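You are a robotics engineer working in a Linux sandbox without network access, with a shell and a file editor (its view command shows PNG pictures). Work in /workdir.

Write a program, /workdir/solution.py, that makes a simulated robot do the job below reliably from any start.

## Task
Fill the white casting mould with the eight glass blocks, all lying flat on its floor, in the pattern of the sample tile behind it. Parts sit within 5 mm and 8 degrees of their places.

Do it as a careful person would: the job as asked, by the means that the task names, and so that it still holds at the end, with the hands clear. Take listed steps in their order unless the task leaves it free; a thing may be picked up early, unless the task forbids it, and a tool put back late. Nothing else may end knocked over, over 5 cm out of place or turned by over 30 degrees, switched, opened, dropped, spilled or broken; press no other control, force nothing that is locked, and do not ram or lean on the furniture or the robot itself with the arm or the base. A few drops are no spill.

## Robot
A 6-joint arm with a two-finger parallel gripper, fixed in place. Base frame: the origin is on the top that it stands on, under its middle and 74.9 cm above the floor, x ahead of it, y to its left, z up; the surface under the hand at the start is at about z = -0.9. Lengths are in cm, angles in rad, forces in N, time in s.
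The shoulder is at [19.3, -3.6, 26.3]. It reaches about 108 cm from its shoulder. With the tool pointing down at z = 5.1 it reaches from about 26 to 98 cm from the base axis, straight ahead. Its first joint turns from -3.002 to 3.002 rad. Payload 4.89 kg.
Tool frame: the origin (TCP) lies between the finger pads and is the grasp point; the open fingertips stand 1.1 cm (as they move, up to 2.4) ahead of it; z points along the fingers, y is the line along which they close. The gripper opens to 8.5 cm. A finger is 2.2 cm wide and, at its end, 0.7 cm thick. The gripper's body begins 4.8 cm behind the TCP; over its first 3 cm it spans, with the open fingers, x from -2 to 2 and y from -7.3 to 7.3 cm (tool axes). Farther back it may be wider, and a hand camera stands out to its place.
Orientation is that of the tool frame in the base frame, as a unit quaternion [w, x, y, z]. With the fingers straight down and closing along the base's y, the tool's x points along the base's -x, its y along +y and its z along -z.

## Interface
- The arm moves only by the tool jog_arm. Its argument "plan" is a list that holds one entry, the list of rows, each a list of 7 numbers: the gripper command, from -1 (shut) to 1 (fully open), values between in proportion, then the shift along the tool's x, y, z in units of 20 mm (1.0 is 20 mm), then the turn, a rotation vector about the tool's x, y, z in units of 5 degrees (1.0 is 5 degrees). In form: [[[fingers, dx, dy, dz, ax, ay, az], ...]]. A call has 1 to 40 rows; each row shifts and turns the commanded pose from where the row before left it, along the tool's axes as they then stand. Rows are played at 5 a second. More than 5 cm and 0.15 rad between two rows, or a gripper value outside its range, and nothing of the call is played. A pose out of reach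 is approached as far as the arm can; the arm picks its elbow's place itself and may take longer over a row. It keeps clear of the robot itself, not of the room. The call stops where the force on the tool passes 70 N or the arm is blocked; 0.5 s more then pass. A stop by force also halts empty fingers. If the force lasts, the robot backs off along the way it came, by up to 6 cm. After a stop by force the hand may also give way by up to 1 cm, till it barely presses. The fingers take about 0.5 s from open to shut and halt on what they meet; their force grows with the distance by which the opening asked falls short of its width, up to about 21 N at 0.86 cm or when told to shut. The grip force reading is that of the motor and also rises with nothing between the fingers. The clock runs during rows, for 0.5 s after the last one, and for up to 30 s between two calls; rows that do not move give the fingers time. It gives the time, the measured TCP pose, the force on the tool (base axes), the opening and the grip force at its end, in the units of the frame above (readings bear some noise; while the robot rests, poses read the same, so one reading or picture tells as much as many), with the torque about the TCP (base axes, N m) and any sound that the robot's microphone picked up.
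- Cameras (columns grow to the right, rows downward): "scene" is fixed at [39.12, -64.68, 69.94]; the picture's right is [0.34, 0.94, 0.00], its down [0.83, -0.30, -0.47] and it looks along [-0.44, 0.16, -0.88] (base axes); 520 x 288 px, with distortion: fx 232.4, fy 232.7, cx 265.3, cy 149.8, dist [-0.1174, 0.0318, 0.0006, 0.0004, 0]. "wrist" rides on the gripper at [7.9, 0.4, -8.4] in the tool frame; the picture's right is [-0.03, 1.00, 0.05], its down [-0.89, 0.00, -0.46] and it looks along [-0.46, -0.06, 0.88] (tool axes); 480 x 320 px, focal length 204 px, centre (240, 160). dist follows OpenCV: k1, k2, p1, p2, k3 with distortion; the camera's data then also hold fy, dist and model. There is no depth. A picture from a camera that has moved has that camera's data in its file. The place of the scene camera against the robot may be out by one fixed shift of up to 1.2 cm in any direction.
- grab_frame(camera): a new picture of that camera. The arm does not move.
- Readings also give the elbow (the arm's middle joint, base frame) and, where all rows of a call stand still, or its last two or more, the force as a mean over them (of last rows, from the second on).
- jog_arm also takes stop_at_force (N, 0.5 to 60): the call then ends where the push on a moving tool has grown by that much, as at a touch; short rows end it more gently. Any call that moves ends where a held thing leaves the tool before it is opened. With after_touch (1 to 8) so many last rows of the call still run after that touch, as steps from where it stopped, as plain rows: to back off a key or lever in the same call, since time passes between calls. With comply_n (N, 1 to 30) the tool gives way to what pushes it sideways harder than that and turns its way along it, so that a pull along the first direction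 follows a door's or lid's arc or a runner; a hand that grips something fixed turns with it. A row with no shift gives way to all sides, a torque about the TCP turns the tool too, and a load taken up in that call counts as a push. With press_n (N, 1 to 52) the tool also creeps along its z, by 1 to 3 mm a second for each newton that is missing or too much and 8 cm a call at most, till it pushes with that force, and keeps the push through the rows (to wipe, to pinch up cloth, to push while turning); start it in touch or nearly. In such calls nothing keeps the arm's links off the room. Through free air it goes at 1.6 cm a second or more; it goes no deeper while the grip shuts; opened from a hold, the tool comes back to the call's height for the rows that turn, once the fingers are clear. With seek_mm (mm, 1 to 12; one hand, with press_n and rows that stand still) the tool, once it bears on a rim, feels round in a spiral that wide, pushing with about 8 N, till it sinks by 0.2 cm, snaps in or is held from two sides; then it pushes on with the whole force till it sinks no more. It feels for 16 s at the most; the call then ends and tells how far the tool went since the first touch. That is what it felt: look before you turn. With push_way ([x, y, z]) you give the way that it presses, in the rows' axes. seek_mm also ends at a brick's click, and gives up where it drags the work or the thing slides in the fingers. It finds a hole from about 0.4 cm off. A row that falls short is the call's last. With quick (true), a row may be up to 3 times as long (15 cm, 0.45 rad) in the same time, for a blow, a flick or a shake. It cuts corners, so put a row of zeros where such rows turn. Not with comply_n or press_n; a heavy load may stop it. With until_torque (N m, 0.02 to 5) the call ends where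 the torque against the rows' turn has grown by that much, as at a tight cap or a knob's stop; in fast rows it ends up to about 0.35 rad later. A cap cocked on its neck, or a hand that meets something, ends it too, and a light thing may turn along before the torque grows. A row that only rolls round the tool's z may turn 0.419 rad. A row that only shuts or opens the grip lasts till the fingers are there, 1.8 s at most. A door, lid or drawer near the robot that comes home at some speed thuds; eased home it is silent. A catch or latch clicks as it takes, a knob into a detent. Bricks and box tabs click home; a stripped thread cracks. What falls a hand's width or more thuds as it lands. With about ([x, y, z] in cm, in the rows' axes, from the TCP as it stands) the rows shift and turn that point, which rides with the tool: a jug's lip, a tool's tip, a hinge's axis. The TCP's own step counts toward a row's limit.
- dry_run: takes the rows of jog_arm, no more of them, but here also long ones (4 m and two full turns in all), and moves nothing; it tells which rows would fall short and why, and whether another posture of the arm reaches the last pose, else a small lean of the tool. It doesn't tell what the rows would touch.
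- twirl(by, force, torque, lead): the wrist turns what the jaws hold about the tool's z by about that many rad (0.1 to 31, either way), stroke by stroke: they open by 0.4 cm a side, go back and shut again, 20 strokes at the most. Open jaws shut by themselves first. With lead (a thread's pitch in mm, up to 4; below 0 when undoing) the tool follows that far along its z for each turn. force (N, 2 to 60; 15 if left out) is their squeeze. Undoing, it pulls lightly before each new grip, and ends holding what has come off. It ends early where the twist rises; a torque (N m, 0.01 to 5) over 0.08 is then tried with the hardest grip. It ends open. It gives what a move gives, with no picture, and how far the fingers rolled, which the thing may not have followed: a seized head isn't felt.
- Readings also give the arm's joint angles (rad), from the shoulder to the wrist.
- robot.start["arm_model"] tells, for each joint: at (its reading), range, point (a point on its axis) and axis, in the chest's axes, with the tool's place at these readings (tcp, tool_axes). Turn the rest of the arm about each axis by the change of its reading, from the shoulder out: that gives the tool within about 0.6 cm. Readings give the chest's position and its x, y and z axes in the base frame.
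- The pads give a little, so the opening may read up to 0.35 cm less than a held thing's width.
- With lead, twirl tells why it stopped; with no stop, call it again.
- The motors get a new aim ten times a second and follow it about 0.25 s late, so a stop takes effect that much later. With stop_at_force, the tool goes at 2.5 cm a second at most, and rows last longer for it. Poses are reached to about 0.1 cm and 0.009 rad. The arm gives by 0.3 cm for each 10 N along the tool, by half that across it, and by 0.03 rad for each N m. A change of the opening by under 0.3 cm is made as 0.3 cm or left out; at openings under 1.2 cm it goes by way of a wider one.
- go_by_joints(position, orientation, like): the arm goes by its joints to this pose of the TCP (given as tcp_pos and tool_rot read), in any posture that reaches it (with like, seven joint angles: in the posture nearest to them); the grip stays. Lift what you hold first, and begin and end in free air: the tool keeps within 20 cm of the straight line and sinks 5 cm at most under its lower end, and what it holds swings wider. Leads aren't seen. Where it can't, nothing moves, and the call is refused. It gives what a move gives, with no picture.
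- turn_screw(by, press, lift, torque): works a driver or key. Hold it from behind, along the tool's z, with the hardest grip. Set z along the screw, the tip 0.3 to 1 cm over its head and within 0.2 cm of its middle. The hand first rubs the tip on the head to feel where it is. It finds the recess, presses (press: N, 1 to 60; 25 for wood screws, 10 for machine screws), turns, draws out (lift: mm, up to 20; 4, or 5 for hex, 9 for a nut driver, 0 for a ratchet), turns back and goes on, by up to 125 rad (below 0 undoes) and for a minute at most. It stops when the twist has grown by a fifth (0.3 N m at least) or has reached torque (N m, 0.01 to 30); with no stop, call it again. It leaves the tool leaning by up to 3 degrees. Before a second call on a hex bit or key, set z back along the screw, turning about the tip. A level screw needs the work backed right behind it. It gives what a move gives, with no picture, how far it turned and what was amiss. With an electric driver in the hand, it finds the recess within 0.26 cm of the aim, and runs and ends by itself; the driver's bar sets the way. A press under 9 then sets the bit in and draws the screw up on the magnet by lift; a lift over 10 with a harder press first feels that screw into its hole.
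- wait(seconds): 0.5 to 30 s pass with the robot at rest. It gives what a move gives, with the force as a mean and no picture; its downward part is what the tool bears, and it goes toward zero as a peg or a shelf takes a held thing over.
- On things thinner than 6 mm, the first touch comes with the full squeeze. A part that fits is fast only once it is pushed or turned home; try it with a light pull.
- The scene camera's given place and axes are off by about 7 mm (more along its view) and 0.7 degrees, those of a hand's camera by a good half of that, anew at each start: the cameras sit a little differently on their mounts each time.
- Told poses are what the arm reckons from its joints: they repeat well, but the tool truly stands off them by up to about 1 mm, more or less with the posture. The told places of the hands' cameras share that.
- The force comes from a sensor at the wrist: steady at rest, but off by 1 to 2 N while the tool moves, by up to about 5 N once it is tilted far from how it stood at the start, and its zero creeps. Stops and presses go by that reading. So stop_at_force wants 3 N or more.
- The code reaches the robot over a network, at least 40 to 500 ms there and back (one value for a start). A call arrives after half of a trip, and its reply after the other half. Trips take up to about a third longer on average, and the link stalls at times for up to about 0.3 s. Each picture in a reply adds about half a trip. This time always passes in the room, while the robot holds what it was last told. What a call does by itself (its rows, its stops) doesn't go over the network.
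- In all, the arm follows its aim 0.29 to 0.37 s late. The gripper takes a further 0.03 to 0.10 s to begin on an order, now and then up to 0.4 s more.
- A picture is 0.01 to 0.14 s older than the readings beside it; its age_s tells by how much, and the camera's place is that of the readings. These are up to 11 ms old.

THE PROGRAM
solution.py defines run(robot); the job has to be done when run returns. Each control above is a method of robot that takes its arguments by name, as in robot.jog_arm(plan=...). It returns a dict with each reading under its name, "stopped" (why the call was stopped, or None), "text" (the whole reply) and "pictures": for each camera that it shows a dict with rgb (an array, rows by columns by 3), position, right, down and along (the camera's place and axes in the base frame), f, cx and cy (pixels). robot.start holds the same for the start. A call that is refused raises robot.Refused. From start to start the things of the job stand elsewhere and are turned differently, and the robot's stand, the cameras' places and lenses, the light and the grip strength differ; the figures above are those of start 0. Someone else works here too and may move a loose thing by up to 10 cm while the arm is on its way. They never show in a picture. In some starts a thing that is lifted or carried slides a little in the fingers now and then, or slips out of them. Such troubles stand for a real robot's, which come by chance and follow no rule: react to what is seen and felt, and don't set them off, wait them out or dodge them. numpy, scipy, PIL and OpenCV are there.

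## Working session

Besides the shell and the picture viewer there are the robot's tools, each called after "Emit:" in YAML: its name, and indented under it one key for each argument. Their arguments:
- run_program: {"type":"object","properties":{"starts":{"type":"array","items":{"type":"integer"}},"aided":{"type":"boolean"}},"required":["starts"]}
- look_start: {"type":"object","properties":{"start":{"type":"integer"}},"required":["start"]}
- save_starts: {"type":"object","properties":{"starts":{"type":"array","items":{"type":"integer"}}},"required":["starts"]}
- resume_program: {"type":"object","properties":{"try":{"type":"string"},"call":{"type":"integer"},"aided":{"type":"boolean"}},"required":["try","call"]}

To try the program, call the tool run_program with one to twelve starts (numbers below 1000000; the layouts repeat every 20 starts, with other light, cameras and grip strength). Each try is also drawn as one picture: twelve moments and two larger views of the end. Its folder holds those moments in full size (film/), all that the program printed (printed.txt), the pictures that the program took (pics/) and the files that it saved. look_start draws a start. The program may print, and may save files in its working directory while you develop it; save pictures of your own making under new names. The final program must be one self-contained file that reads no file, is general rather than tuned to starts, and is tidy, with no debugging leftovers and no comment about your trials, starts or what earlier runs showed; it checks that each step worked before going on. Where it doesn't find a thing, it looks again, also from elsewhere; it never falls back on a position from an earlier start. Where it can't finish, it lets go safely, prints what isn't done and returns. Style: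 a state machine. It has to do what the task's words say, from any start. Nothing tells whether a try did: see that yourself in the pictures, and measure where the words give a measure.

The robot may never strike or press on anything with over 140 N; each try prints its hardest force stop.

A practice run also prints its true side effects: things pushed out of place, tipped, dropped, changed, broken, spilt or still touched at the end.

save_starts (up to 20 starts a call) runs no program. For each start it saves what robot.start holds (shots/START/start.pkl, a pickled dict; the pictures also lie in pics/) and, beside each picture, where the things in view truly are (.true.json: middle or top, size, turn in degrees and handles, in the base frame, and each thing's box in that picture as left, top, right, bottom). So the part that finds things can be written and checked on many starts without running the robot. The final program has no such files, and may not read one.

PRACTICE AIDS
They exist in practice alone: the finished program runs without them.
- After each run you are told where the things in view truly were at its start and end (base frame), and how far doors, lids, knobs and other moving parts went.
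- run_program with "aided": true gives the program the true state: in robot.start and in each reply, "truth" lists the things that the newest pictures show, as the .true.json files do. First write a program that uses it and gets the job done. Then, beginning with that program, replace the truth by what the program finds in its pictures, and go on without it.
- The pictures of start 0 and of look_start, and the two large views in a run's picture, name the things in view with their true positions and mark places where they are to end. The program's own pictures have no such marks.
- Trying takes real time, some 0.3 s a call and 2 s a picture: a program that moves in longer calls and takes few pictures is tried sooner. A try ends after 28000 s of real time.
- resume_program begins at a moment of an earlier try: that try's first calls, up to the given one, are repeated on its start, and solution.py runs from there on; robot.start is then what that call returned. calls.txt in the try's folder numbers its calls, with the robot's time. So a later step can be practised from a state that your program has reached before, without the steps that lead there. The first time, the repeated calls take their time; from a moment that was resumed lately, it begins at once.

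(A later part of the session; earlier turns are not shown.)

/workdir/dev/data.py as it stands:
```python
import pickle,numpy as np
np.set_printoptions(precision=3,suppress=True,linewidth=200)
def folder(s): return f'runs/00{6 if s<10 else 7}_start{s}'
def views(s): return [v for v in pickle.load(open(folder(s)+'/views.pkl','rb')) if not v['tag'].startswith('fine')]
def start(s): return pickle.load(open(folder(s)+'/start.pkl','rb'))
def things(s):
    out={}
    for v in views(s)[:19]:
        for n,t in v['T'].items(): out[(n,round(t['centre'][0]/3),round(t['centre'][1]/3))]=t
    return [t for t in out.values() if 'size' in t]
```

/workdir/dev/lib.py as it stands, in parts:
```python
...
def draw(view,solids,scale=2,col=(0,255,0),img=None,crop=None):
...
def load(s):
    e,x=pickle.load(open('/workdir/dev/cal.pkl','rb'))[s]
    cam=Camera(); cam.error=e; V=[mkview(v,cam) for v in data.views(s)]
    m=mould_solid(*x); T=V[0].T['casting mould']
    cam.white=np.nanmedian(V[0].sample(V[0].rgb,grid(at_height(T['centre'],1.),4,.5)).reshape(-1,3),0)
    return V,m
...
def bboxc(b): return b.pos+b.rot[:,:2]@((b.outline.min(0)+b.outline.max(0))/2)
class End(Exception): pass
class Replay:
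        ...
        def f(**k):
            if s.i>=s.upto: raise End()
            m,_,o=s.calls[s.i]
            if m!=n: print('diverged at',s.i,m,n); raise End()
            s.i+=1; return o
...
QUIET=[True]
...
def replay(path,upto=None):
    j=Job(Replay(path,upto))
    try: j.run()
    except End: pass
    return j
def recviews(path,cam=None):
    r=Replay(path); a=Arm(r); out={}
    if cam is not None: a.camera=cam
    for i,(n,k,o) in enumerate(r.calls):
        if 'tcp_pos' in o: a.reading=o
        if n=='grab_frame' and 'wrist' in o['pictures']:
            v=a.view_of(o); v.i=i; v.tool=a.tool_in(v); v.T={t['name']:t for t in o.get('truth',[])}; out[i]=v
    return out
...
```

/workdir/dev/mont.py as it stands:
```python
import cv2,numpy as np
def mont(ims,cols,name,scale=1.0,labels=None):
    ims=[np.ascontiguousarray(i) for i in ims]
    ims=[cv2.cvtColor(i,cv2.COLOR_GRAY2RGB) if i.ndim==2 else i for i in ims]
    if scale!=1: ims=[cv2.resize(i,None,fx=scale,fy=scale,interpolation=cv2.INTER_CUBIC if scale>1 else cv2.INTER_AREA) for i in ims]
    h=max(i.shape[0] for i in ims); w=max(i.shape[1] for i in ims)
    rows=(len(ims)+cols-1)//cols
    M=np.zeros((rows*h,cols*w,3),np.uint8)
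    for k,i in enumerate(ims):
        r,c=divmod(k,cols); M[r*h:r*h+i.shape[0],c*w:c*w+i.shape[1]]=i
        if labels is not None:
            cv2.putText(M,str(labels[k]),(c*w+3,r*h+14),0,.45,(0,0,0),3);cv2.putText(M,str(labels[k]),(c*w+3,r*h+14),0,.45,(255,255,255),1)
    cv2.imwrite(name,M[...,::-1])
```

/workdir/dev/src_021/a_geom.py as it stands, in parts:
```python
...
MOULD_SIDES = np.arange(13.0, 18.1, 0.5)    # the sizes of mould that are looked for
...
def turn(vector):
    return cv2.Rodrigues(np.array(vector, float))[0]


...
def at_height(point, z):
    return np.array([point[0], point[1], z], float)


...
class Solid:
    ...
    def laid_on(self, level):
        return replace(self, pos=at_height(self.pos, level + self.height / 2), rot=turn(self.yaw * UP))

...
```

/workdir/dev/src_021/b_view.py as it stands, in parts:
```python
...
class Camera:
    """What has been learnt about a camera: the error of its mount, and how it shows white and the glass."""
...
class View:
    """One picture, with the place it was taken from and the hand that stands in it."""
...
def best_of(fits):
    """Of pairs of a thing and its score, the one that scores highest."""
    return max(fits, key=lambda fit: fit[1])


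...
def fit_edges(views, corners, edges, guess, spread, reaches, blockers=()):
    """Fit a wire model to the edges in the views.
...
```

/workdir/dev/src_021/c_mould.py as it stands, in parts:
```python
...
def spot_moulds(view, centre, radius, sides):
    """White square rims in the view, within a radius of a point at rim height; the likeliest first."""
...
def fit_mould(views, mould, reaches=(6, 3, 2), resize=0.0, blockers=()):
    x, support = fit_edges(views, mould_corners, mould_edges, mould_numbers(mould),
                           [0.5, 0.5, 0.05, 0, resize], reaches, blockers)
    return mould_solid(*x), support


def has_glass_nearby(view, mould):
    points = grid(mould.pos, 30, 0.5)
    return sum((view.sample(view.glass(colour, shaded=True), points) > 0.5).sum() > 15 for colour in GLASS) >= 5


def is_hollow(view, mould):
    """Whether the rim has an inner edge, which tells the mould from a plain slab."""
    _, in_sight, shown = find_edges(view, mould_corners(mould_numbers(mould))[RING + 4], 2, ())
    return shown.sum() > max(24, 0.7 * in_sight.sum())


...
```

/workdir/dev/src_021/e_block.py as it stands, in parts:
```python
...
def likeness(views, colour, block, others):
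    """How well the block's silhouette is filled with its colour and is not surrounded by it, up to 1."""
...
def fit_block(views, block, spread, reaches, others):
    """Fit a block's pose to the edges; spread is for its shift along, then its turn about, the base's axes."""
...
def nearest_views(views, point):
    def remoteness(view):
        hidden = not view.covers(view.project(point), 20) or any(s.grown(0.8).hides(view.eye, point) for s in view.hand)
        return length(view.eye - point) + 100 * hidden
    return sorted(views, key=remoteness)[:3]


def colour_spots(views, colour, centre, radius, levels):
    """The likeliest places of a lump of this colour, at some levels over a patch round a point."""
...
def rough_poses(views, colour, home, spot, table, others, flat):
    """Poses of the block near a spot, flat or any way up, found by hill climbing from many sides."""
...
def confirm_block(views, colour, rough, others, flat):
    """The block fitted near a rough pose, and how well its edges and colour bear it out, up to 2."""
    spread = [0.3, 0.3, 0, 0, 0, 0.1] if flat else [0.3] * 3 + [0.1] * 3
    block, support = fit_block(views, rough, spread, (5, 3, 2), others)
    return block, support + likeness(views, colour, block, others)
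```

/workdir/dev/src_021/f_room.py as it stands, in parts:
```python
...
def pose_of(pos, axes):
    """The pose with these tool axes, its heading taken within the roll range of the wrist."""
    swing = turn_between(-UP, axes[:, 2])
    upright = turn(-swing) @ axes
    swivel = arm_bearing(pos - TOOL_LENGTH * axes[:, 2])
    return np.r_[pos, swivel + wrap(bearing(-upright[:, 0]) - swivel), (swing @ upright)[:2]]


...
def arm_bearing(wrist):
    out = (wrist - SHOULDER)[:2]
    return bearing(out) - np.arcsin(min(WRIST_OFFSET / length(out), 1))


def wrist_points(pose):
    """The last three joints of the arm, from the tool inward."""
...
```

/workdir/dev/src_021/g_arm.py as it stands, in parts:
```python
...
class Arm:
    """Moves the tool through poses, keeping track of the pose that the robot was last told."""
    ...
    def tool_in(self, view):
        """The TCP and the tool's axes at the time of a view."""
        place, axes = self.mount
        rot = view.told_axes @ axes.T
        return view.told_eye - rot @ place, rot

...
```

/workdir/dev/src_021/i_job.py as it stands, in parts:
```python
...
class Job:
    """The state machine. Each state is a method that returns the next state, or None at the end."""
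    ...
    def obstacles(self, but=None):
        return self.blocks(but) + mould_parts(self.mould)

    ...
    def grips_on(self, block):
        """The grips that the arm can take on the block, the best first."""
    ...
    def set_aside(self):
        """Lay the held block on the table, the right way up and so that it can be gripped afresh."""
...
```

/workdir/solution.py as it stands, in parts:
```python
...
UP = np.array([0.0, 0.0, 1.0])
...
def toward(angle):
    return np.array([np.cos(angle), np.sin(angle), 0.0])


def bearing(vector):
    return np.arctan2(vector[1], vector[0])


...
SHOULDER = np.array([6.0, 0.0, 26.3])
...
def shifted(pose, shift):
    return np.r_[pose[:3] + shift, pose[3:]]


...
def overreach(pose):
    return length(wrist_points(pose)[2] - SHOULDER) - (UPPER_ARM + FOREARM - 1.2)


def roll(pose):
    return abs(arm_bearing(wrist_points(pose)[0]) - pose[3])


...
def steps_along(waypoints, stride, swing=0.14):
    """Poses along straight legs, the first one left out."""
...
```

Emit:
run_program:
  starts: [104,106,110]
  aided: true

```text
start 104: the program ran to its end; ended at 41 s after 35 calls; force stops 0; side effects: none; picture: runs/022_start104/film.png
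truly, at the start (base frame, cm): casting mould middle [32.6, -58.8, 0.3], turned -80.0 degrees; blue glass block middle [34.1, -43.2, 0.2], turned 16.0 degrees; teal glass block middle [46.8, -75.9, 0.2], turned 122.0 degrees; green glass block middle [16.9, -56.1, 0.2], turned 22.0 degrees; orange glass block middle [44.4, -90.2, 0.2], turned -119.0 degrees; yellow glass block middle [43.4, -50.0, 0.2], turned -77.0 degrees; purple glass block middle [13.7, -73.5, 0.2], turned -92.0 degrees; red glass block middle [36.0, -74.7, 0.2], turned -51.0 degrees; black glass block middle [44.5, -38.7, 0.2], turned -174.0 degrees; pen pot middle [60.0, -28.8, 4.4], turned 65.0 degrees; powder stock jar middle [49.8, -16.7, 4.9], turned 4.0 degrees; blue glass puck middle [37.8, -12.0, 0.0], turned -122.0 degrees; sample board middle [57.0, -58.3, 7.3], turned -72.0 degrees; clay pot middle [24.1, -16.3, 1.6], turned -55.0 degrees; support bar middle [27.9, -2.9, -0.2], turned 3.0 degrees
truly, at the end (base frame, cm): casting mould middle [32.6, -58.8, 0.3], turned -80.0 degrees; blue glass block middle [34.1, -43.2, 0.2], turned 16.0 degrees; teal glass block middle [46.8, -75.9, 0.2], turned 122.0 degrees; green glass block middle [16.9, -56.1, 0.2], turned 22.0 degrees; orange glass block middle [44.4, -90.2, 0.2], turned -119.0 degrees; yellow glass block middle [43.4, -50.0, 0.2], turned -77.0 degrees; purple glass block middle [13.7, -73.5, 0.2], turned -92.0 degrees; red glass block middle [36.0, -74.7, 0.2], turned -51.0 degrees; black glass block middle [44.5, -38.7, 0.2], turned -174.0 degrees; marked kiln shelf middle [22.3, 18.2, -0.1], turned -85.0 degrees; fire brick middle [31.7, 36.2, 2.5], turned -89.0 degrees; leaflet middle [52.5, 21.1, 11.5], turned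 -85.0 degrees; support bar middle [25.3, 2.6, -0.2], turned 5.0 degrees; support bar middle [27.9, -2.9, -0.2], turned 3.0 degrees
Not done; not in place: red, orange, yellow, green, teal, blue, purple, black

start 106: the program ran to its end; ended at 294 s after 229 calls; force stops 0; side effects: none; picture: runs/022_start106/film.png
truly, at the start (base frame, cm): casting mould middle [25.6, -63.8, 0.8], turned -94.0 degrees; blue glass block middle [39.0, -36.6, 0.7], turned -66.0 degrees; teal glass block middle [42.0, -82.3, 0.7], turned 98.0 degrees; green glass block middle [9.8, -52.1, 0.7], turned -84.0 degrees; orange glass block middle [36.6, -92.1, 0.7], turned 39.0 degrees; yellow glass block middle [28.0, -47.3, 0.7], turned -119.0 degrees; purple glass block middle [12.4, -69.0, 0.7], turned -51.0 degrees; red glass block middle [29.4, -80.2, 0.7], turned -102.0 degrees; black glass block middle [38.3, -49.9, 0.7], turned 163.0 degrees; pen pot middle [56.4, -31.9, 4.3], turned 68.0 degrees; blue glass puck middle [35.3, -21.0, 0.5], turned -98.0 degrees; clay pot middle [25.7, -22.1, 1.9], turned -52.0 degrees; support bar middle [32.7, -9.1, 0.3], turned -6.0 degrees; support bar middle [31.9, -1.5, 0.3], turned -2.0 degrees
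truly, at the end (base frame, cm): casting mould middle [25.6, -63.8, 0.8], turned -94.0 degrees; teal glass block middle [21.2, -63.3, 2.1], turned -93.0 degrees; green glass block middle [9.8, -52.1, 0.7], turned -84.0 degrees; orange glass block middle [36.6, -92.1, 0.7], turned 39.0 degrees; yellow glass block middle [28.3, -47.5, 0.7], turned -122.0 degrees; purple glass block middle [30.2, -60.0, 2.1], turned -93.0 degrees; red glass block middle [30.0, -64.0, 2.1], turned -93.0 degrees; black glass block middle [18.5, -42.7, 0.7], turned -3.0 degrees; clay pot middle [25.7, -22.1, 1.9], turned -52.0 degrees; powder stock jar middle [-7.3, -59.8, 5.3], turned -17.0 degrees; sample board middle [50.0, -63.6, 8.5], turned -76.0 degrees
truly, parts that move: small spray bottle trigger turns from 0 (shut) to 20 (open) degrees: -0 at the start, -0 to -0 on the way, -0 at the end
Not done; not in place: orange, yellow, green, blue, black

start 110: the program ran to its end; ended at 554 s after 388 calls; force stops 0; side effects: melt blue was pushed out of place; picture: runs/022_start110/film.png
truly, at the start (base frame, cm): casting mould middle [62.2, -34.6, 0.2], turned -62.0 degrees; blue glass block middle [48.0, -21.4, 0.1], turned 17.0 degrees; teal glass block middle [83.5, -45.5, 0.1], turned -44.0 degrees; green glass block middle [38.9, -30.2, 0.1], turned -108.0 degrees; orange glass block middle [72.3, -59.5, 0.1], turned -110.0 degrees; yellow glass block middle [56.0, -19.0, 0.1], turned -22.0 degrees; purple glass block middle [51.2, -52.1, 0.1], turned -107.0 degrees; red glass block middle [69.3, -48.7, 0.1], turned -43.0 degrees; black glass block middle [72.4, -10.4, 0.1], turned 167.0 degrees
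truly, at the end (base frame, cm): casting mould middle [62.1, -34.6, 0.2], turned -62.0 degrees; blue glass block middle [57.0, -33.4, 1.4], turned -62.0 degrees; teal glass block middle [58.5, -36.3, 1.4], turned -62.0 degrees; green glass block middle [60.3, -39.6, 1.4], turned -62.0 degrees; orange glass block middle [61.1, -32.8, 1.4], turned -62.0 degrees; yellow glass block middle [63.3, -36.4, 1.4], turned -62.0 degrees; purple glass block middle [63.8, -29.5, 1.4], turned -62.0 degrees; red glass block middle [65.6, -32.8, 1.4], turned -62.0 degrees; black glass block middle [67.3, -36.0, 1.4], turned -62.0 degrees; blue glass puck middle [48.6, -40.7, 0.1], turned -93.0 degrees; sample board middle [79.3, -20.1, 7.0], turned -66.0 degrees; powder stock jar middle [40.9, -8.2, 4.9], turned 179.0 degrees
All eight blocks lie in the mould.
```

```bash
cd /workdir && cut -c1-200 runs/022_start104/log.txt; echo; cut -c1-170 runs/022_start106/log.txt | sed -n 1,22p; cut -c1-170 runs/022_start106/log.txt | sed -n '/approach black/,$p' | head -70; echo; cut -c1-170 runs/022_start110/log.txt | grep -i "blue" | head -30
```

```text
0.00 find_mould None   #0
9.20 find_mould None   #5
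11.00 find_mould None   #8
12.90 find_mould None   #11
14.90 find_mould None   #14
21.90 find_mould None   #19
23.80 find_mould None   #22
33.50 find_mould None   #27
38.10 find_mould None   #32
40.00 withdraw None   #34

0.00 find_mould None   #0
5.70 survey None   #5
  survey 9 (25.67 -63.89 1.51 2.06 15.84) 1.00 [ 0.18 -0.13 -0.03  0.01  0.   -0.  ]
26.10 read_sample None   #30
  tile 1.00 0.48 [ 49.48 -63.76  11.62] -76.33 55.22 34.09
  pattern [0.04 0.03 0.03 0.07 0.07 0.04 0.03 0.04]
33.80 take_stock None   #33
  block red 1.80 ([ 29.67 -80.33   0.71] -101.78 0.00) TRUE [29.4, -80.2, 0.7] -102 0
  block orange 1.83 ([ 36.32 -92.66   0.71] 39.07 0.00) TRUE [36.6, -92.1, 0.7] 39 0
  block yellow 1.86 ([ 27.9  -47.95   0.71] -118.93 0.00) TRUE [28.0, -47.3, 0.7] -119 0
  block green 1.73 ([  9.98 -52.42   0.71] -83.82 0.00) TRUE [9.8, -52.1, 0.7] -84 0
  block teal 1.73 ([ 42.31 -82.22   0.71] 97.99 0.00) TRUE [42.0, -82.3, 0.7] 98 0
  block blue 1.84 ([ 39.04 -36.2    0.71] -66.11 0.00) TRUE [39.0, -36.6, 0.7] -66 0
  block purple 1.85 ([ 12.07 -68.86   0.71] -50.41 0.00) TRUE [12.4, -69.0, 0.7] -51 0
  block black 1.77 ([ 38.1  -49.63   0.71] 163.51 0.00) TRUE [38.3, -49.9, 0.7] 163 0
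33.80 study_sample None   #33
  tile 1.00 0.14 [ 49.44 -63.74  11.66] -76.36 54.91 21.07
  pattern [0.03 0.05 0.04 0.06 0.06 0.04 0.02 0.03]
45.30 measure_mould None   #36
  mould [ 0.01 -0.02  0.  ] -0.00 1.00
  STOP stopped in row 21: the force on the tool changed by as much  (-0.10 -0.60 0.90)
  close 0.05 (25.65 -63.90 -1.63 2.12 15.78) 1.00 [ 0.17 -0.11 -0.05  0.01  0.   -0.01]
242.90 approach black   #175
  grip ([ 37.48 -49.6    3.19  -0.29   0.     0.  ] 3.83 5.63 False 6.19)
  block black 1.79 ([ 38.05 -49.68   0.77] 162.66 0.00) TRUE [38.3, -49.9, 0.7] 163 0
246.40 grasp black   #179
  width 3.85 3.83 [-0.02 -0.02  0.02 -0.    0.   -0.  ]
252.30 set_aside black   #182
  aside 1.33 [ 19.05 -43.84   3.19  -0.3    0.     0.  ] 0.00
  STOP stopped in row 10: the held thing left the tool; the command (0.40 -0.10 0.60)
256.40 lost black   #184
257.50 search black   #185
  block black 1.80 ([ 18.94 -42.64   0.77] -3.00 180.00) TRUE [18.5, -42.7, 0.7] -3 180
  block yellow 1.83 ([ 28.14 -48.12   0.77] -122.03 0.00) TRUE [28.3, -47.5, 0.7] -122 0
  block green 1.69 ([  9.99 -52.45   0.77] -83.29 0.00) TRUE [9.8, -52.1, 0.7] -84 0
262.90 inspect black   #194
  mould [-0.03 -0.02  0.  ] 0.03 0.97
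  seats ((red [-0.08  0.15]) (tea [-0.01 -0.15]) (pur [-0.16  0.16]))
274.80 choose black   #203
274.80 approach black   #203
  grip ([ 18.58 -42.76   2.42  -0.05  -0.    -0.52] 3.83 5.63 False 24.91)
  DRY would fall short: row 3, 4 (row 3: the arm would meet the robot's body; short by 1.8 cm and 0.0 rad; no clear posture reaches the 
  DRY would fall short: row 4, 5 (row 4: the arm would meet the robot's body; short by 1.8 cm and 0.0 rad; no clear posture reaches the 
  DRY would fall short: row 3, 4, 5 (row 3: the arm would meet the robot's body; short by 0.4 cm and 0.0 rad; no clear posture reaches t
  DRY would fall short: row 4, 5, 6 (row 4: the arm would meet the robot's body; short by 0.4 cm and 0.0 rad; no clear posture reaches t
  DRY would fall short: row 4, 5, 6 (row 4: the arm would meet the robot's body; short by 0.4 cm and 0.017 rad; no clear posture reaches
  DRY would fall short: row 5, 6 (row 5: the arm would meet the robot's body; short by 1.7 cm and 0.0 rad; no clear posture reaches the 
  DRY would fall short: row 4, 5 (row 4: the arm would meet the robot's body; short by 1.9 cm and 0.0 rad; no clear posture reaches the 
  DRY would fall short: row 5, 6 (row 5: the arm would meet the robot's body; short by 1.7 cm and 0.017 rad; no clear posture reaches th
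  grip ([ 20.49 -42.86   2.42  -3.19   0.    -0.52] 3.83 5.63 False 24.93)
282.00 grasp black   #215
  width 3.85 3.83 [ 0.03  0.02  0.07 -0.   -0.    0.  ]
288.10 set_aside black   #218
  aside 0.54 [ 18.01 -43.94   3.78  -3.19  -0.     1.05] 1.57
  DRY would fall short: row 5, 6, 7 (row 5: the arm would meet the robot's body; short by 0.7 cm and 0.401 rad; no clear posture reaches
  DRY would fall short: row 6, 7, 8 (row 6: the arm would meet the robot's body; short by 0.3 cm and 0.401 rad; no clear posture reaches
  DRY would fall short: row 5, 6, 7, 8 (row 5: the arm would meet the robot's body; short by 0.3 cm and 0.367 rad; no clear posture reac
  DRY would fall short: row 6, 7, 8, 9 (row 6: the arm would meet the robot's body; short by 0.0 cm and 0.384 rad; no clear posture reac
  DRY would fall short: row 5, 6, 7 (row 5: the arm would meet the robot's body; short by 3.4 cm and 0.367 rad; no clear posture reaches
  DRY would fall short: row 4, 5, 6, 7 (row 4: the arm would meet the robot's body; short by 3.2 cm and 0.349 rad; no clear posture reac
  DRY would fall short: row 5, 6, 7 (row 5: the arm would meet the robot's body; short by 0.4 cm and 0.244 rad; no clear posture reaches
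  DRY would fall short: row 6, 7, 8 (row 6: the arm would meet the robot's body; short by 1.8 cm and 0.401 rad; no clear posture reaches
288.10 withdraw black   #226
  STOP stopped in row 2: the force on the tool changed by as much a (0.50 0.10 1.50)

  block blue 1.67 ([47.12 11.86 -0.29] 68.42 0.00) TRUE [48.0, -21.4, 0.1] 17 0
284.30 approach blue   #205
  block blue 1.59 ([47.19 11.79  0.12] 70.57 0.00) TRUE [48.0, -21.4, 0.1] 17 0
289.40 grasp blue   #209
295.40 set_aside blue   #212
311.60 choose blue   #217
311.60 approach blue   #217
  block blue 1.51 ([ 48.39 -40.44   0.12] 12.24 0.00) TRUE [48.0, -21.4, 0.1] 17 0
316.00 search blue   #221
  block blue 1.88 ([ 47.59 -21.4    0.12] 16.92 0.00) TRUE [48.0, -21.4, 0.1] 17 0
322.60 inspect blue   #230
334.30 choose blue   #239
334.30 approach blue   #239
  block blue 1.81 ([ 47.56 -21.42   0.12] 16.76 0.00) TRUE [48.0, -21.4, 0.1] 17 0
347.30 grasp blue   #243
353.00 set_aside blue   #246
378.60 search blue   #252
  block blue 1.78 ([ 42.37 -38.43   0.12] 112.63 0.00) TRUE [42.4, -38.0, 0.1] 113 0
385.20 inspect blue   #261
396.30 choose blue   #270
396.30 approach blue   #270
  block blue 1.71 ([ 42.35 -38.42   0.12] 112.00 0.00) TRUE [42.4, -38.0, 0.1] 113 0
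400.60 grasp blue   #274
406.40 set_aside blue   #277
420.60 search blue   #282
  block blue 1.72 ([ 50.08 -46.73   0.12] 158.26 0.00) TRUE [49.8, -46.4, 0.1] 158 0
426.20 inspect blue   #291
436.70 choose blue   #300
436.70 approach blue   #300
  block blue 1.95 ([ 50.08 -46.7    0.12] 158.34 0.00) TRUE [49.8, -46.4, 0.1] 158 0
```

```bash
cd /workdir && cat > dev/d43.py <<'EOF'
from lib import *
r=Replay('022_start104'); v=View(r.start['pictures']['scene'],Camera()); a=Arm(r)
spots=spot_moulds(v,at_height(a.aim,2.),50,MOULD_SIDES[2::3]); print([(s.pos,has_glass_nearby(v,s)) for s in spots])
V=recviews('022_start104'); print(list(V))
ims=[cv2.resize(draw(v,spots,1),(480,320))]
for i,w in list(V.items())[:3]:
    S=spot_moulds(w,at_height(a.aim,2.),30,MOULD_SIDES)[:2]; F=[fit_mould([w],s,(4,2.5,2),resize=1.) for s in S]
    print(i,[(m.pos,m.side,s,is_hollow(w,m),has_glass_nearby(w,m)) for m,s in F])
    ims.append(draw(w,[m for m,s in F],1))
cv2.imwrite('dev/o.png',np.vstack([np.hstack(ims[:2]),np.hstack(ims[2:])])[...,::-1])
EOF
python dev/d43.py
```

```text
[(array([26.65, 20.44,  0.78]), np.True_), (array([27.25, 13.24,  0.78]), np.True_), (array([ 33.25, -59.36,   0.89]), np.True_), (array([51.25, 25.54,  0.78]), np.False_), (array([102.55, -76.46,   0.89]), np.True_), (array([ 81.25, -74.96,   0.66]), np.True_), (array([46.75, 11.74,  0.89]), np.True_)]
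[4, 7, 10, 13, 18, 21, 26, 31]
4 [(array([27.21, 10.14,  0.89]), np.float64(14.108332586083616), np.float64(0.53125), np.False_, np.True_), (array([49.64,  9.97,  1.02]), np.float64(12.382610293265076), np.float64(0.59375), np.False_, np.True_)]
7 [(array([27.29, 10.09,  0.9 ]), np.float64(13.982109114110186), np.float64(0.515625), np.False_, np.True_), (array([49.68, 10.08,  1.01]), np.float64(12.501652485332583), np.float64(0.515625), np.False_, np.True_)]
10 [(array([27.28, 10.09,  0.9 ]), np.float64(13.965758200371054), np.float64(0.53125), np.False_, np.True_), (array([49.63,  9.96,  1.03]), np.float64(12.3389741025836), np.float64(0.578125), np.False_, np.True_)]
```

View /workdir/dev/o.png

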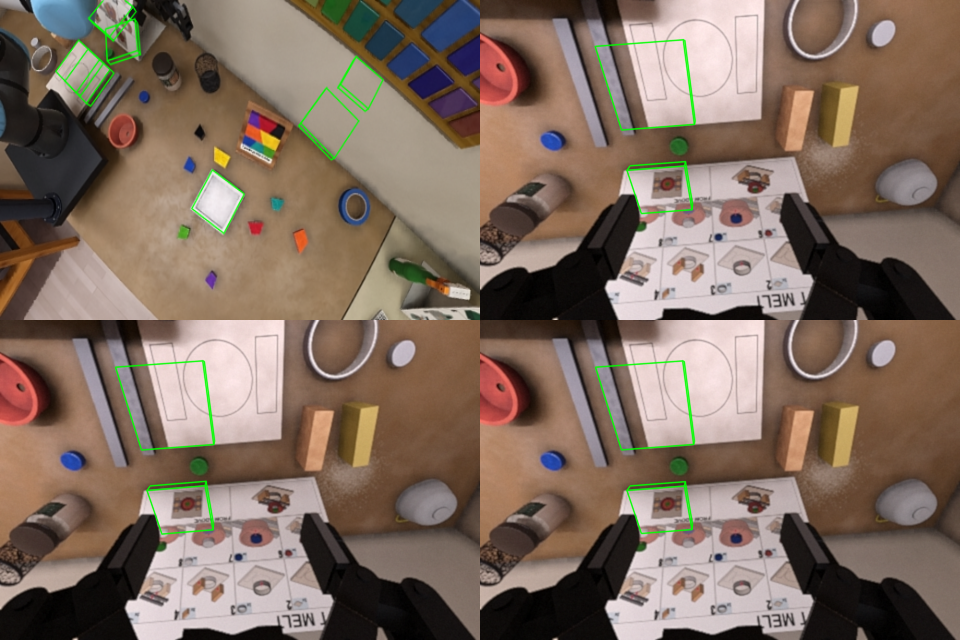

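```bash
cd /workdir && cat > dev/d44.py <<'EOF'
from lib import *
import re
n=int(re.findall(r'study_sample None   #(\d+)',open('runs/022_start110/log.txt').read())[0])
j=replay('022_start110',n); views=j.overviews; home=j.homes['blue']; c=at_height(j.mould.pos,j.table); others=j.obstacles(but='blue')
rows=[]
for spot in colour_spots(views,'blue',c,45,[home.height/2]):
    near=nearest_views(views,spot)
    F=[confirm_block(near,'blue',b,others,True) for b in rough_poses(near,'blue',home,spot,c[2],others,True)]
    b,s=best_of(F); print(spot,[round(f[1],2) for f in F],likeness(near,'blue',b,others))
    rows.append(np.hstack([draw(v,[b],5,crop=220) for v in near]))
j=replay('022_start110',209); V=recviews('022_start110',j.arm.camera); b=j.loose['blue']; v=V[max(i for i in V if i<209)]
print(fit_block([v],b,[0.01]*6,(),())[1],likeness([v],'blue',b,others))
cv2.imwrite('dev/o.png',np.hstack([np.vstack(rows[:2]),draw(v,[b],3,crop=220*len(rows[:2]))])[...,::-1])
EOF
python dev/d44.py; tail -100 runs/021_start106/calls.txt | awk '{printf "%s:%s ", $1, substr($4,1,3)}'; ls runs/021_start106/pics | tail -4
```

```text
Can't go on with study_sample: End()
Can't go on with withdraw: End()
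Not done; not in place: red, orange, yellow, green, teal, blue, purple, black
[ 47.37 -21.49  -0.29] [np.float64(1.64), np.float64(1.34), np.float64(1.63), np.float64(1.47), np.float64(1.41), np.float64(1.36), np.float64(1.4), np.float64(1.36)] 0.8636629551431847
[46.97 11.71 -0.29] [np.float64(1.63), np.float64(1.64), np.float64(1.67), np.float64(1.61), np.float64(1.57), np.float64(1.61), np.float64(1.63), np.float64(1.59)] 0.8791149850670341
[104.57 -49.89  -0.29] [np.float64(0.79), np.float64(0.86), np.float64(0.81), np.float64(0.74), np.float64(0.81), np.float64(0.76), np.float64(0.72), np.float64(0.9)] 0.32699372679225575
Can't go on with grasp: End()
Can't go on with withdraw: End()
Not done; not in place: orange, yellow, blue
0.6521097735207226 0.9366132002173997
253:gra 254:jog 255:jog 256:jog 257:gra 258:dry 259:jog 260:gra 261:jog 262:jog 263:jog 264:jog 265:jog 266:dry 267:jog 268:gra 269:dry 270:jog 271:gra 272:dry 273:jog 274:gra 275:dry 276:jog 277:jog 278:jog 279:dry 280:jog 281:dry 282:gra 283:jog 284:jog 285:jog 286:dry 287:jog 288:jog 289:dry 290:jog 291:gra 292:dry 293:jog 294:gra 295:dry 296:jog 297:gra 298:dry 299:jog 300:gra 301:dry 302:jog 303:gra 304:dry 305:jog 306:gra 307:dry 308:jog 309:dry 310:gra 311:jog 312:jog 313:jog 314:dry 315:jog 316:jog 317:dry 318:jog 319:gra 320:dry 321:jog 322:gra 323:dry 324:jog 325:gra 326:dry 327:jog 328:gra 329:dry 330:jog 331:gra 332:dry 333:jog 334:gra 335:dry 336:jog 337:dry 338:gra 339:jog 340:jog 341:jog 342:dry 343:dry 344:dry 345:dry 346:dry 347:dry 348:dry 349:dry 350:jog 351:jog 352:jog 374_wrist.json
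374_wrist.png
379_wrist.json
379_wrist.png
```

View /workdir/dev/o.png

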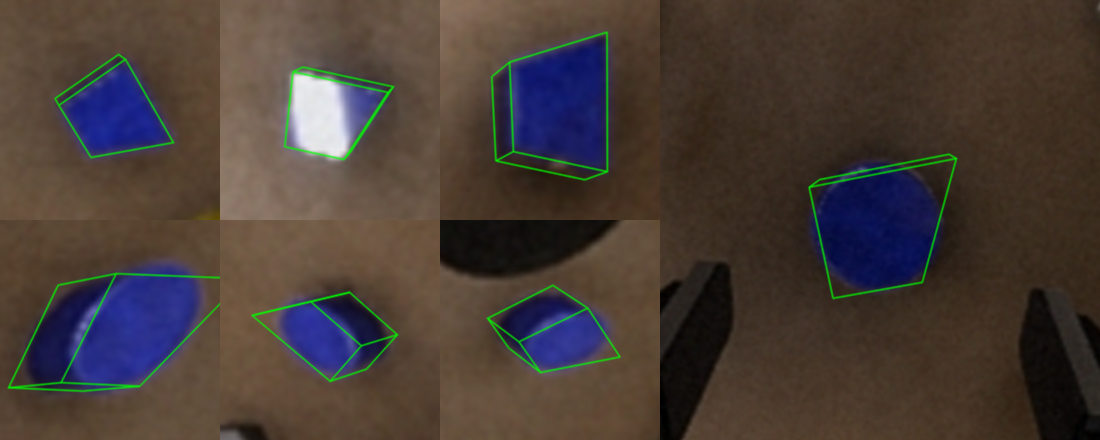

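View /workdir/runs/021_start106/film.png

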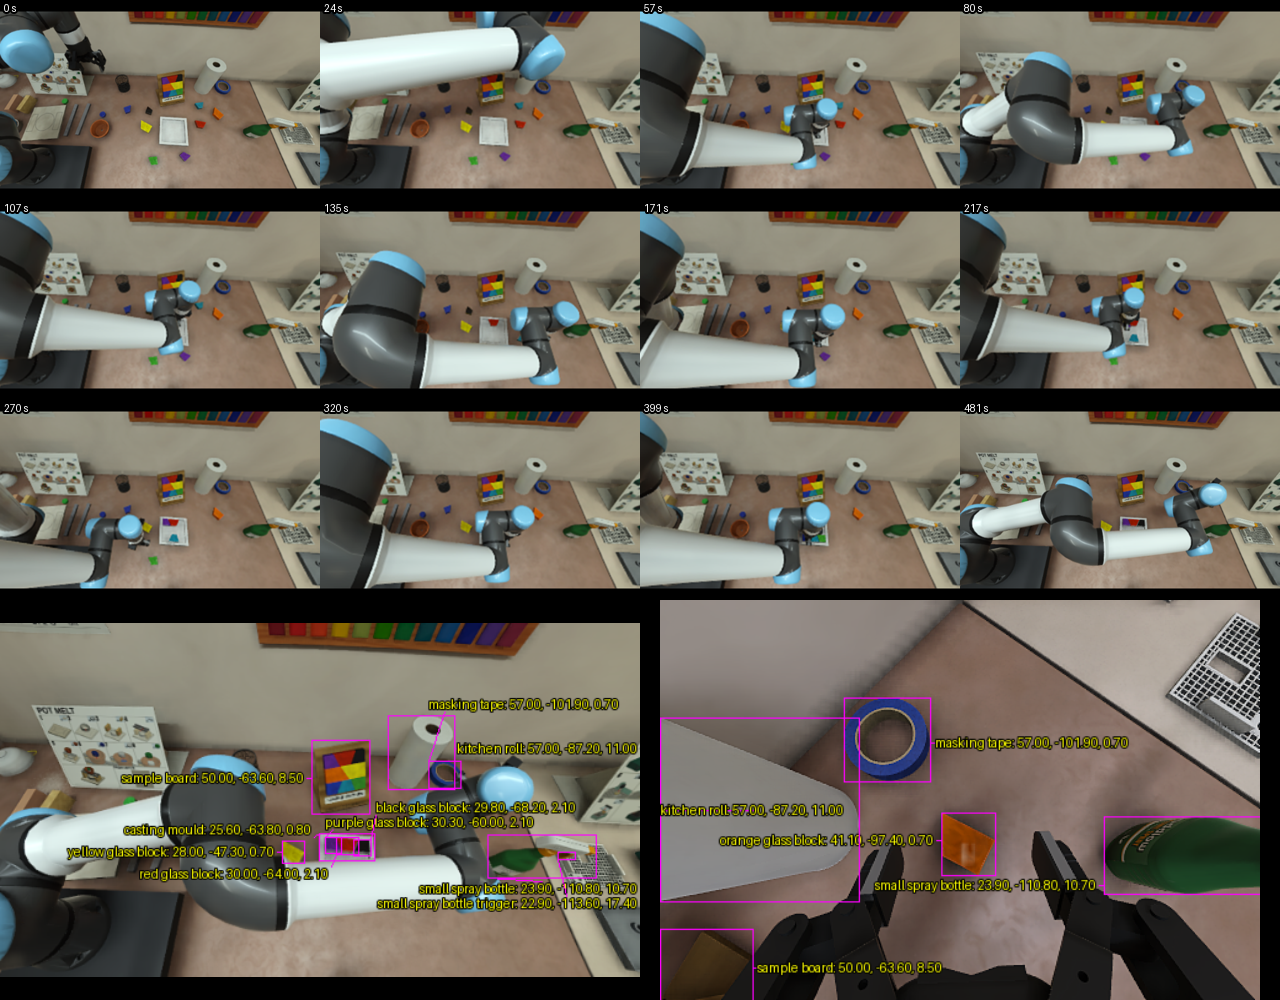

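```bash
cd /workdir && sed -i 's/^class End(Exception)/class End(BaseException)/' dev/lib.py && python dev/final.py | tail -1 && cat >> solution.py <<'EOF'


def run(robot):
    np.set_printoptions(precision=2, suppress=True, linewidth=200)
    robot.start["pictures"] = robot.grab_frame(camera="wrist")["pictures"]
    arm = Arm(robot); p = arm.aim; arm.fingers = -1.0
    print(p, arm.opening, 'over', overreach(p), 'roll', roll(p), robot.start["joint angles"])
    inward = -toward(bearing(p[:3] - SHOULDER))
    for up, back, swing in ((2, 0, 0), (4, 0, 0), (8, 0, 0), (4, 3, 0), (4, 10, 0), (4, 10, .4), (4, 10, -.4), (4, 10, .8), (4, 10, -.8), (4, 20, 0)):
        q = shifted(p, up * UP + back * inward); q[3] += swing
        poses = steps_along([p, q], 12.0, 0.5)
        print(up, back, swing, '%.1f' % overreach(q), robot.dry_run(plan=[arm.rows(poses)])["text"][:110])
EOF
```

```text
1797 lines
```

Emit:
resume_program:
  try: "021_start106"
  call: 341

```text
start 106: the simulator could not run this start; take another
```

```bash
cd /workdir && python dev/final.py | tail -1; cat > dev/d45.py <<'EOF'
from lib import *
import json
j=replay('022_start106',175); a=j.arm
for f in sorted(glob.glob('runs/021_start106/pics/*wrist.json'))[-16:]:
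    d=json.load(open(f)); d['rgb']=np.zeros((2,2,3)); v=View(d,a.camera); p=pose_of(*a.tool_in(v)); print(f[-14:-11],p,'%.1f'%overreach(p))
b=replace(j.homes['orange'],pos=np.array([40.6,-97.7,0]),rot=turn(np.radians(12)*UP)).laid_on(j.table)
j.colour='orange'; j.loose={'yellow':j.loose['yellow']}
G=j.grips_on(b); print([(g.pose,round(g.cost,1)) for g in G[:3]])
g=G[0]; a.aim=g.pose; a.load=g.held; j.visits['set_aside','orange']=3
def passable(way):
    P=steps_along([a.aim,*way],2.,.2); print('  way',way[0],way[1],way[-1],'over %.1f'%max(map(overreach,P)),'bearing %.2f'%min(arm_bearing(wrist_points(p)[0]) for p in P),'roll %.2f'%max(map(roll,P))); return False
a.passable=passable; QUIET[0]=False
print(j.set_aside())
EOF
python dev/d45.py 2>&1 | cut -c1-230
```

```text
1797 lines
311 [ 31.06 -65.74  10.57  -1.63   0.     0.01] -20.7
320 [ 34.78 -91.97   5.4   -0.64   0.    -0.35] -1.5
329 [ 21.87 -83.57  24.59  -0.94   0.     0.  ] -3.1
332 [ 23.1  -75.93  24.6   -0.94   0.     0.  ] -10.1
336 [ 30.72 -77.13  24.61  -0.94   0.     0.  ] -7.1
339 [ 22.09 -68.4   10.59  -0.94   0.     0.  ] -20.9
342 [ 23.32 -60.71  10.57  -0.94   0.     0.  ] -28.1
345 [ 30.94 -61.86  10.6   -0.94   0.     0.  ] -24.5
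349 [ 36.96 -93.02   5.05  -0.93   0.    -0.52] -3.7
359 [ 27.29 -81.9   24.63  -1.25   0.     0.  ] -3.6
362 [ 30.8  -75.04  24.59  -1.25   0.    -0.  ] -9.0
365 [ 37.75 -78.43  24.65  -1.25   0.     0.  ] -3.6
368 [ 20.94 -67.08  10.66  -1.25   0.    -0.  ] -22.5
371 [ 24.32 -60.12  10.63  -1.25   0.    -0.  ] -28.4
374 [ 31.39 -63.6   10.66  -1.25  -0.    -0.  ] -22.7
379 [ 38.06 -95.62   4.72  -3.98   0.     0.7 ] -2.5
[(array([ 39.79, -96.49,   1.98,  -4.25,   0.  ,   0.87]), np.float64(13.1)), (array([ 39.72, -97.04,   2.  ,  -3.95,  -0.  ,   0.7 ]), np.float64(15.3)), (array([ 39.44, -96.73,   1.98,  -3.95,  -0.  ,   0.87]), np.float64(16.0))
  aside 3.63 [ 14.23 -45.62   1.98  -3.45   0.     0.87] 0.00
  way [ 39.79 -96.49   6.92  -4.25   0.     0.87] [ 27.01 -71.05   6.92  -4.25   0.     0.87] [ 14.23 -45.62   4.98  -3.45   0.     0.87] over -2.9 bearing -2.14 roll 2.83
  way [ 39.79 -96.49   6.92  -4.25   0.     0.87] [ 33.27 -67.91   6.92  -3.85   0.     0.87] [ 14.23 -45.62   4.98  -3.45   0.     0.87] over -2.9 bearing -2.14 roll 2.83
  way [ 39.79 -96.49   6.92  -4.25   0.     0.87] [ 33.27 -67.91   6.92  -4.25   0.     0.87] [ 14.23 -45.62   4.98  -3.45   0.     0.87] over -2.9 bearing -2.14 roll 2.83
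  way [ 39.79 -96.49  10.92  -4.25   0.     0.87] [ 27.01 -71.05  10.92  -4.25   0.     0.87] [ 14.23 -45.62   4.98  -3.45   0.     0.87] over -3.0 bearing -2.14 roll 2.83
  way [ 39.79 -96.49  10.92  -4.25   0.     0.87] [ 33.27 -67.91  10.92  -3.85   0.     0.87] [ 14.23 -45.62   4.98  -3.45   0.     0.87] over -3.0 bearing -2.14 roll 2.83
  way [ 39.79 -96.49  10.92  -4.25   0.     0.87] [ 33.27 -67.91  10.92  -4.25   0.     0.87] [ 14.23 -45.62   4.98  -3.45   0.     0.87] over -3.0 bearing -2.14 roll 2.83
  way [ 39.79 -96.49   6.92  -4.25   0.     0.87] [ 33.27 -67.91   6.92  -4.25   0.     0.87] [ 14.23 -45.62   4.98  -3.45   0.     0.87] over -2.9 bearing -2.14 roll 2.83
  way [ 39.79 -96.49  15.92  -4.25   0.     0.87] [ 27.01 -71.05  15.92  -4.25   0.     0.87] [ 14.23 -45.62   4.98  -3.45   0.     0.87] over -3.0 bearing -2.14 roll 2.83
  aside 9.68 [ 16.9  -79.11   1.98   0.43  -0.     0.87] 0.00
  way [ 39.79 -96.49   6.92  -4.25   0.     0.87] [ 36.81 -76.65   6.92  -1.91  -0.     0.87] [ 16.9  -79.11   4.98   0.43  -0.     0.87] over 12.2 bearing -1.57 roll 2.83
  way [ 39.79 -96.49  10.92  -4.25   0.     0.87] [ 36.81 -76.65  10.92  -1.91  -0.     0.87] [ 16.9  -79.11   4.98   0.43  -0.     0.87] over 12.5 bearing -1.57 roll 2.83
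  way [ 39.79 -96.49  10.92  -4.25   0.     0.87] [ 41.65 -70.28  10.92  -1.91  -0.     0.87] [ 16.9  -79.11   4.98   0.43  -0.     0.87] over 9.2 bearing -1.54 roll 2.83
  way [ 39.79 -96.49  15.92  -4.25   0.     0.87] [ 36.81 -76.65  15.92  -1.91  -0.     0.87] [ 16.9  -79.11   4.98   0.43  -0.     0.87] over 13.0 bearing -1.57 roll 2.83
  way [ 39.79 -96.49  21.92  -4.25   0.     0.87] [ 28.35 -87.8   21.92  -1.91  -0.     0.87] [ 16.9  -79.11   4.98   0.43  -0.     0.87] over 21.0 bearing -1.61 roll 2.83
  way [ 39.79 -96.49  21.92  -4.25   0.     0.87] [ 32.58 -82.22  21.92  -1.91  -0.     0.87] [ 16.9  -79.11   4.98   0.43  -0.     0.87] over 17.3 bearing -1.59 roll 2.83
  way [ 39.79 -96.49  21.92  -4.25   0.     0.87] [ 28.35 -87.8   21.92  -4.25   0.     0.87] [ 16.9  -79.11   4.98   0.43  -0.     0.87] over 16.6 bearing -1.71 roll 2.83
  way [ 39.79 -96.49  15.92  -4.25   0.     0.87] [ 41.65 -70.28  15.92  -1.91  -0.     0.87] [ 16.9  -79.11   4.98   0.43  -0.     0.87] over 9.8 bearing -1.54 roll 2.83
  aside 12.53 [ 10.9  -69.11   1.98   0.43  -0.     0.87] 0.00
  way [ 39.79 -96.49   6.92  -4.25   0.     0.87] [ 30.16 -77.72   6.92  -1.91  -0.     0.87] [ 10.9  -69.11   4.98   0.43  -0.     0.87] over 9.5 bearing -1.61 roll 2.83
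  way [ 39.79 -96.49   6.92  -4.25   0.     0.87] [ 34.98 -72.64   6.92  -1.91  -0.     0.87] [ 10.9  -69.11   4.98   0.43  -0.     0.87] over 6.4 bearing -1.58 roll 2.83
  way [ 39.79 -96.49  10.92  -4.25   0.     0.87] [ 30.16 -77.72  10.92  -1.91  -0.     0.87] [ 10.9  -69.11   4.98   0.43  -0.     0.87] over 9.8 bearing -1.61 roll 2.83
  way [ 39.79 -96.49  10.92  -4.25   0.     0.87] [ 34.98 -72.64  10.92  -1.91  -0.     0.87] [ 10.9  -69.11   4.98   0.43  -0.     0.87] over 6.6 bearing -1.58 roll 2.83
  way [ 39.79 -96.49  15.92  -4.25   0.     0.87] [ 30.16 -77.72  15.92  -1.91  -0.     0.87] [ 10.9  -69.11   4.98   0.43  -0.     0.87] over 10.3 bearing -1.61 roll 2.83
  way [ 39.79 -96.49  10.92  -4.25   0.     0.87] [ 40.48 -66.83  10.92  -1.91  -0.     0.87] [ 10.9  -69.11   4.98   0.43  -0.     0.87] over 3.5 bearing -1.54 roll 2.83
  way [ 39.79 -96.49  21.92  -4.25   0.     0.87] [ 25.35 -82.8   21.92  -1.91  -0.     0.87] [ 10.9  -69.11   4.98   0.43  -0.     0.87] over 15.2 bearing -1.64 roll 2.83
  way [ 39.79 -96.49  15.92  -4.25   0.     0.87] [ 34.98 -72.64  15.92  -1.91  -0.     0.87] [ 10.9  -69.11   4.98   0.43  -0.     0.87] over 7.2 bearing -1.58 roll 2.83
  aside 13.04 [  8.9  -75.11   1.98   0.43  -0.     0.87] 0.00
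  way [ 39.79 -96.49   6.92  -4.25   0.     0.87] [ 32.31 -74.29   6.92  -1.91  -0.     0.87] [  8.9  -75.11   4.98   0.43  -0.     0.87] over 8.0 bearing -1.59 roll 2.83
  way [ 39.79 -96.49  10.92  -4.25   0.     0.87] [ 32.31 -74.29  10.92  -1.91  -0.     0.87] [  8.9  -75.11   4.98   0.43  -0.     0.87] over 8.3 bearing -1.59 roll 2.83
  way [ 39.79 -96.49   6.92  -4.25   0.     0.87] [ 36.87 -67.71   6.92  -1.91  -0.     0.87] [  8.9  -75.11   4.98   0.43  -0.     0.87] over 4.2 bearing -1.57 roll 2.83
  way [ 39.79 -96.49  10.92  -4.25   0.     0.87] [ 36.87 -67.71  10.92  -1.91  -0.     0.87] [  8.9  -75.11   4.98   0.43  -0.     0.87] over 4.5 bearing -1.57 roll 2.83
  way [ 39.79 -96.49  21.92  -4.25   0.     0.87] [ 24.35 -85.8   21.92  -1.91  -0.     0.87] [  8.9  -75.11   4.98   0.43  -0.     0.87] over 18.2 bearing -1.64 roll 2.83
  way [ 39.79 -96.49  15.92  -4.25   0.     0.87] [ 32.31 -74.29  15.92  -1.91  -0.     0.87] [  8.9  -75.11   4.98   0.43  -0.     0.87] over 8.9 bearing -1.59 roll 2.83
  way [ 39.79 -96.49  15.92  -4.25   0.     0.87] [ 28.33 -80.04  15.92  -1.91  -0.     0.87] [  8.9  -75.11   4.98   0.43  -0.     0.87] over 12.8 bearing -1.62 roll 2.83
  way [ 39.79 -96.49  21.92  -4.25   0.     0.87] [ 28.33 -80.04  21.92  -1.91  -0.     0.87] [  8.9  -75.11   4.98   0.43  -0.     0.87] over 13.8 bearing -1.62 roll 2.83
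<bound method Job.withdraw of <lib.Job object at 0x7f648dde78c0>>
```

```bash
cd /workdir && cat > dev/t_round.py <<'EOF'
from lib import *
CIRCLE = np.array([toward(angle) for angle in np.arange(10) * np.pi / 5])
def roundness(views, block, others):
    pairs = (np.arange(10)[:, None] + [0, 1]) % 10
    x, support = fit_edges(nearest_views(views, block.pos), lambda x: x[:3] + x[3] * CIRCLE, lambda x, view: (pairs, np.ones(10, bool)),
                           [*at_height(block.pos, block.bottom + block.height), 2.0], [0.5] * 4, (5, 3, 2), others)
    return support, x
R=[]
orig=Job.locate
def locate(s,views,colour,near,radius,tumbled=False):
    sc=orig(s,views,colour,near,radius,tumbled)
    if sc and colour in s.loose:
        b=s.loose[colour]; r,x=roundness(views,b,s.obstacles(but=colour)); R.append((len(views),sc,r))
        if r>.75 or sc<1.65: print(name,colour,len(views),'%.2f round %.2f'%(sc,r),x)
    return sc
Job.locate=locate
for name in sys.argv[1:]: replay(name)
R=np.array(R)
for m in (R[:,0]==1,R[:,0]==3,R[:,0]>3):
    if m.any(): print(m.sum(),np.percentile(R[m,1],[0,10,50]),np.percentile(R[m,2],[50,90,100]))
EOF
(python dev/t_round.py 022_start110 020_start54 020_start47 > /tmp/a.txt 2>&1 &  python dev/t_round.py 022_start106 020_start50 020_start60 020_start53 > /tmp/b.txt 2>&1; wait); cat /tmp/a.txt /tmp/b.txt | grep -v "^All\|^Not"
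python - <<'EOF'
import glob,re,collections
C=collections.Counter()
for d in sum((glob.glob(f'/workdir/runs/{r}_*') for r in ('012','013','015','019','020','022')),[]):
    try: L=open(d+'/log.txt').read().split('\n')
    except OSError: continue
    lean=None
    for l in L:
        if l.startswith('  grip'): lean=abs(float(re.findall(r'\[(.*?)\]',l)[0].split()[5]))>.1
        if ' grasp ' in l: C[lean,'grasp']+=1
        if ' lost ' in l: C[lean,'lost']+=1
print(C)
EOF
```

```text
022_start110 red 9 1.87 round 0.87 [ 69.19 -48.7    0.85   2.01]
022_start110 yellow 9 1.81 round 0.82 [ 56.08 -19.04   0.64   2.23]
022_start110 green 9 1.93 round 0.76 [ 38.85 -30.55   0.68   1.95]
022_start110 teal 9 1.93 round 0.83 [ 83.57 -45.79   0.72   1.86]
022_start110 blue 9 1.67 round 1.00 [47.11 11.84  0.51  2.01]
022_start110 purple 9 1.90 round 0.80 [ 51.18 -51.74   0.69   1.8 ]
022_start110 blue 1 1.59 round 0.98 [47.16 11.7   1.14  1.95]
022_start110 blue 1 1.51 round 0.86 [ 48.17 -40.56   1.     1.9 ]
022_start110 blue 3 1.88 round 0.75 [ 47.56 -21.57   1.09   1.85]
022_start110 blue 3 1.72 round 0.77 [ 50.24 -46.67   1.12   1.82]
020_start54 green 9 1.68 round 0.79 [ 45.28 -28.35   1.72   1.98]
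020_start47 orange 9 1.87 round 0.76 [ 21.4  -77.82   1.54   2.23]
020_start47 yellow 9 1.69 round 0.79 [ 31.59 -44.17   1.57   2.28]
020_start47 teal 9 1.75 round 0.76 [ 41.9  -73.73   1.51   1.85]
020_start47 purple 9 1.90 round 0.77 [ 14.86 -69.47   1.33   1.89]
35 [1.51 1.72 1.92] [0.55 0.64 0.98]
6 [1.72 1.75 1.8 ] [0.62 0.76 0.77]
24 [1.67 1.68 1.87] [0.75 0.82 1.  ]
022_start106 green 9 1.73 round 0.78 [  9.96 -52.49   1.75   2.11]
022_start106 teal 9 1.73 round 0.78 [ 42.07 -82.2    1.83   2.09]
022_start106 purple 9 1.85 round 0.77 [ 12.13 -68.66   1.8    2.02]
022_start106 purple 1 1.59 round 0.87 [ 10.85 -75.47   1.73   2.01]
020_start50 red 9 1.91 round 0.77 [ 69.3  -48.69   1.03   2.11]
020_start50 orange 9 1.92 round 0.77 [ 72.55 -59.33   0.76   2.23]
020_start50 yellow 9 1.84 round 0.86 [ 56.11 -19.1    1.03   2.23]
020_start50 green 9 1.89 round 0.85 [ 38.9  -30.62   0.96   1.97]
020_start50 teal 9 1.88 round 0.88 [ 83.65 -45.71   1.05   1.87]
020_start50 blue 9 1.66 round 0.79 [ 47.25 -21.65   1.11   1.9 ]
020_start50 purple 9 1.87 round 0.80 [ 51.19 -51.87   0.95   1.82]
020_start50 blue 1 1.92 round 0.76 [ 47.53 -21.48   1.04   1.86]
020_start60 orange 9 1.70 round 0.77 [ 15.24 -75.77   1.65   2.21]
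020_start60 green 9 1.65 round 0.85 [  9.76 -39.79   1.56   1.86]
020_start60 teal 9 1.94 round 0.90 [ 25.5  -76.93   1.6    1.88]
020_start60 blue 9 1.76 round 0.79 [ 29.56 -22.85   1.6    1.86]
020_start60 purple 9 1.84 round 0.85 [  7.34 -62.68   1.51   1.82]
020_start60 red 1 1.29 round 0.43 [ 27.26 -68.76   1.19   1.88]
020_start53 green 9 1.78 round 0.76 [  5.57 -51.37   1.63   1.94]
020_start53 blue 9 1.88 round 0.78 [ 22.05 -30.35   1.57   1.91]
020_start53 purple 9 1.60 round 0.66 [  1.72 -62.74   1.58   1.85]
38 [1.29 1.76 1.91] [0.56 0.67 0.87]
6 [1.69 1.74 1.81] [0.6  0.68 0.73]
32 [1.6  1.67 1.83] [0.76 0.85 0.9 ]
Counter({(False, 'grasp'): 699, (True, 'grasp'): 231, (False, 'lost'): 37, (True, 'lost'): 10})
```

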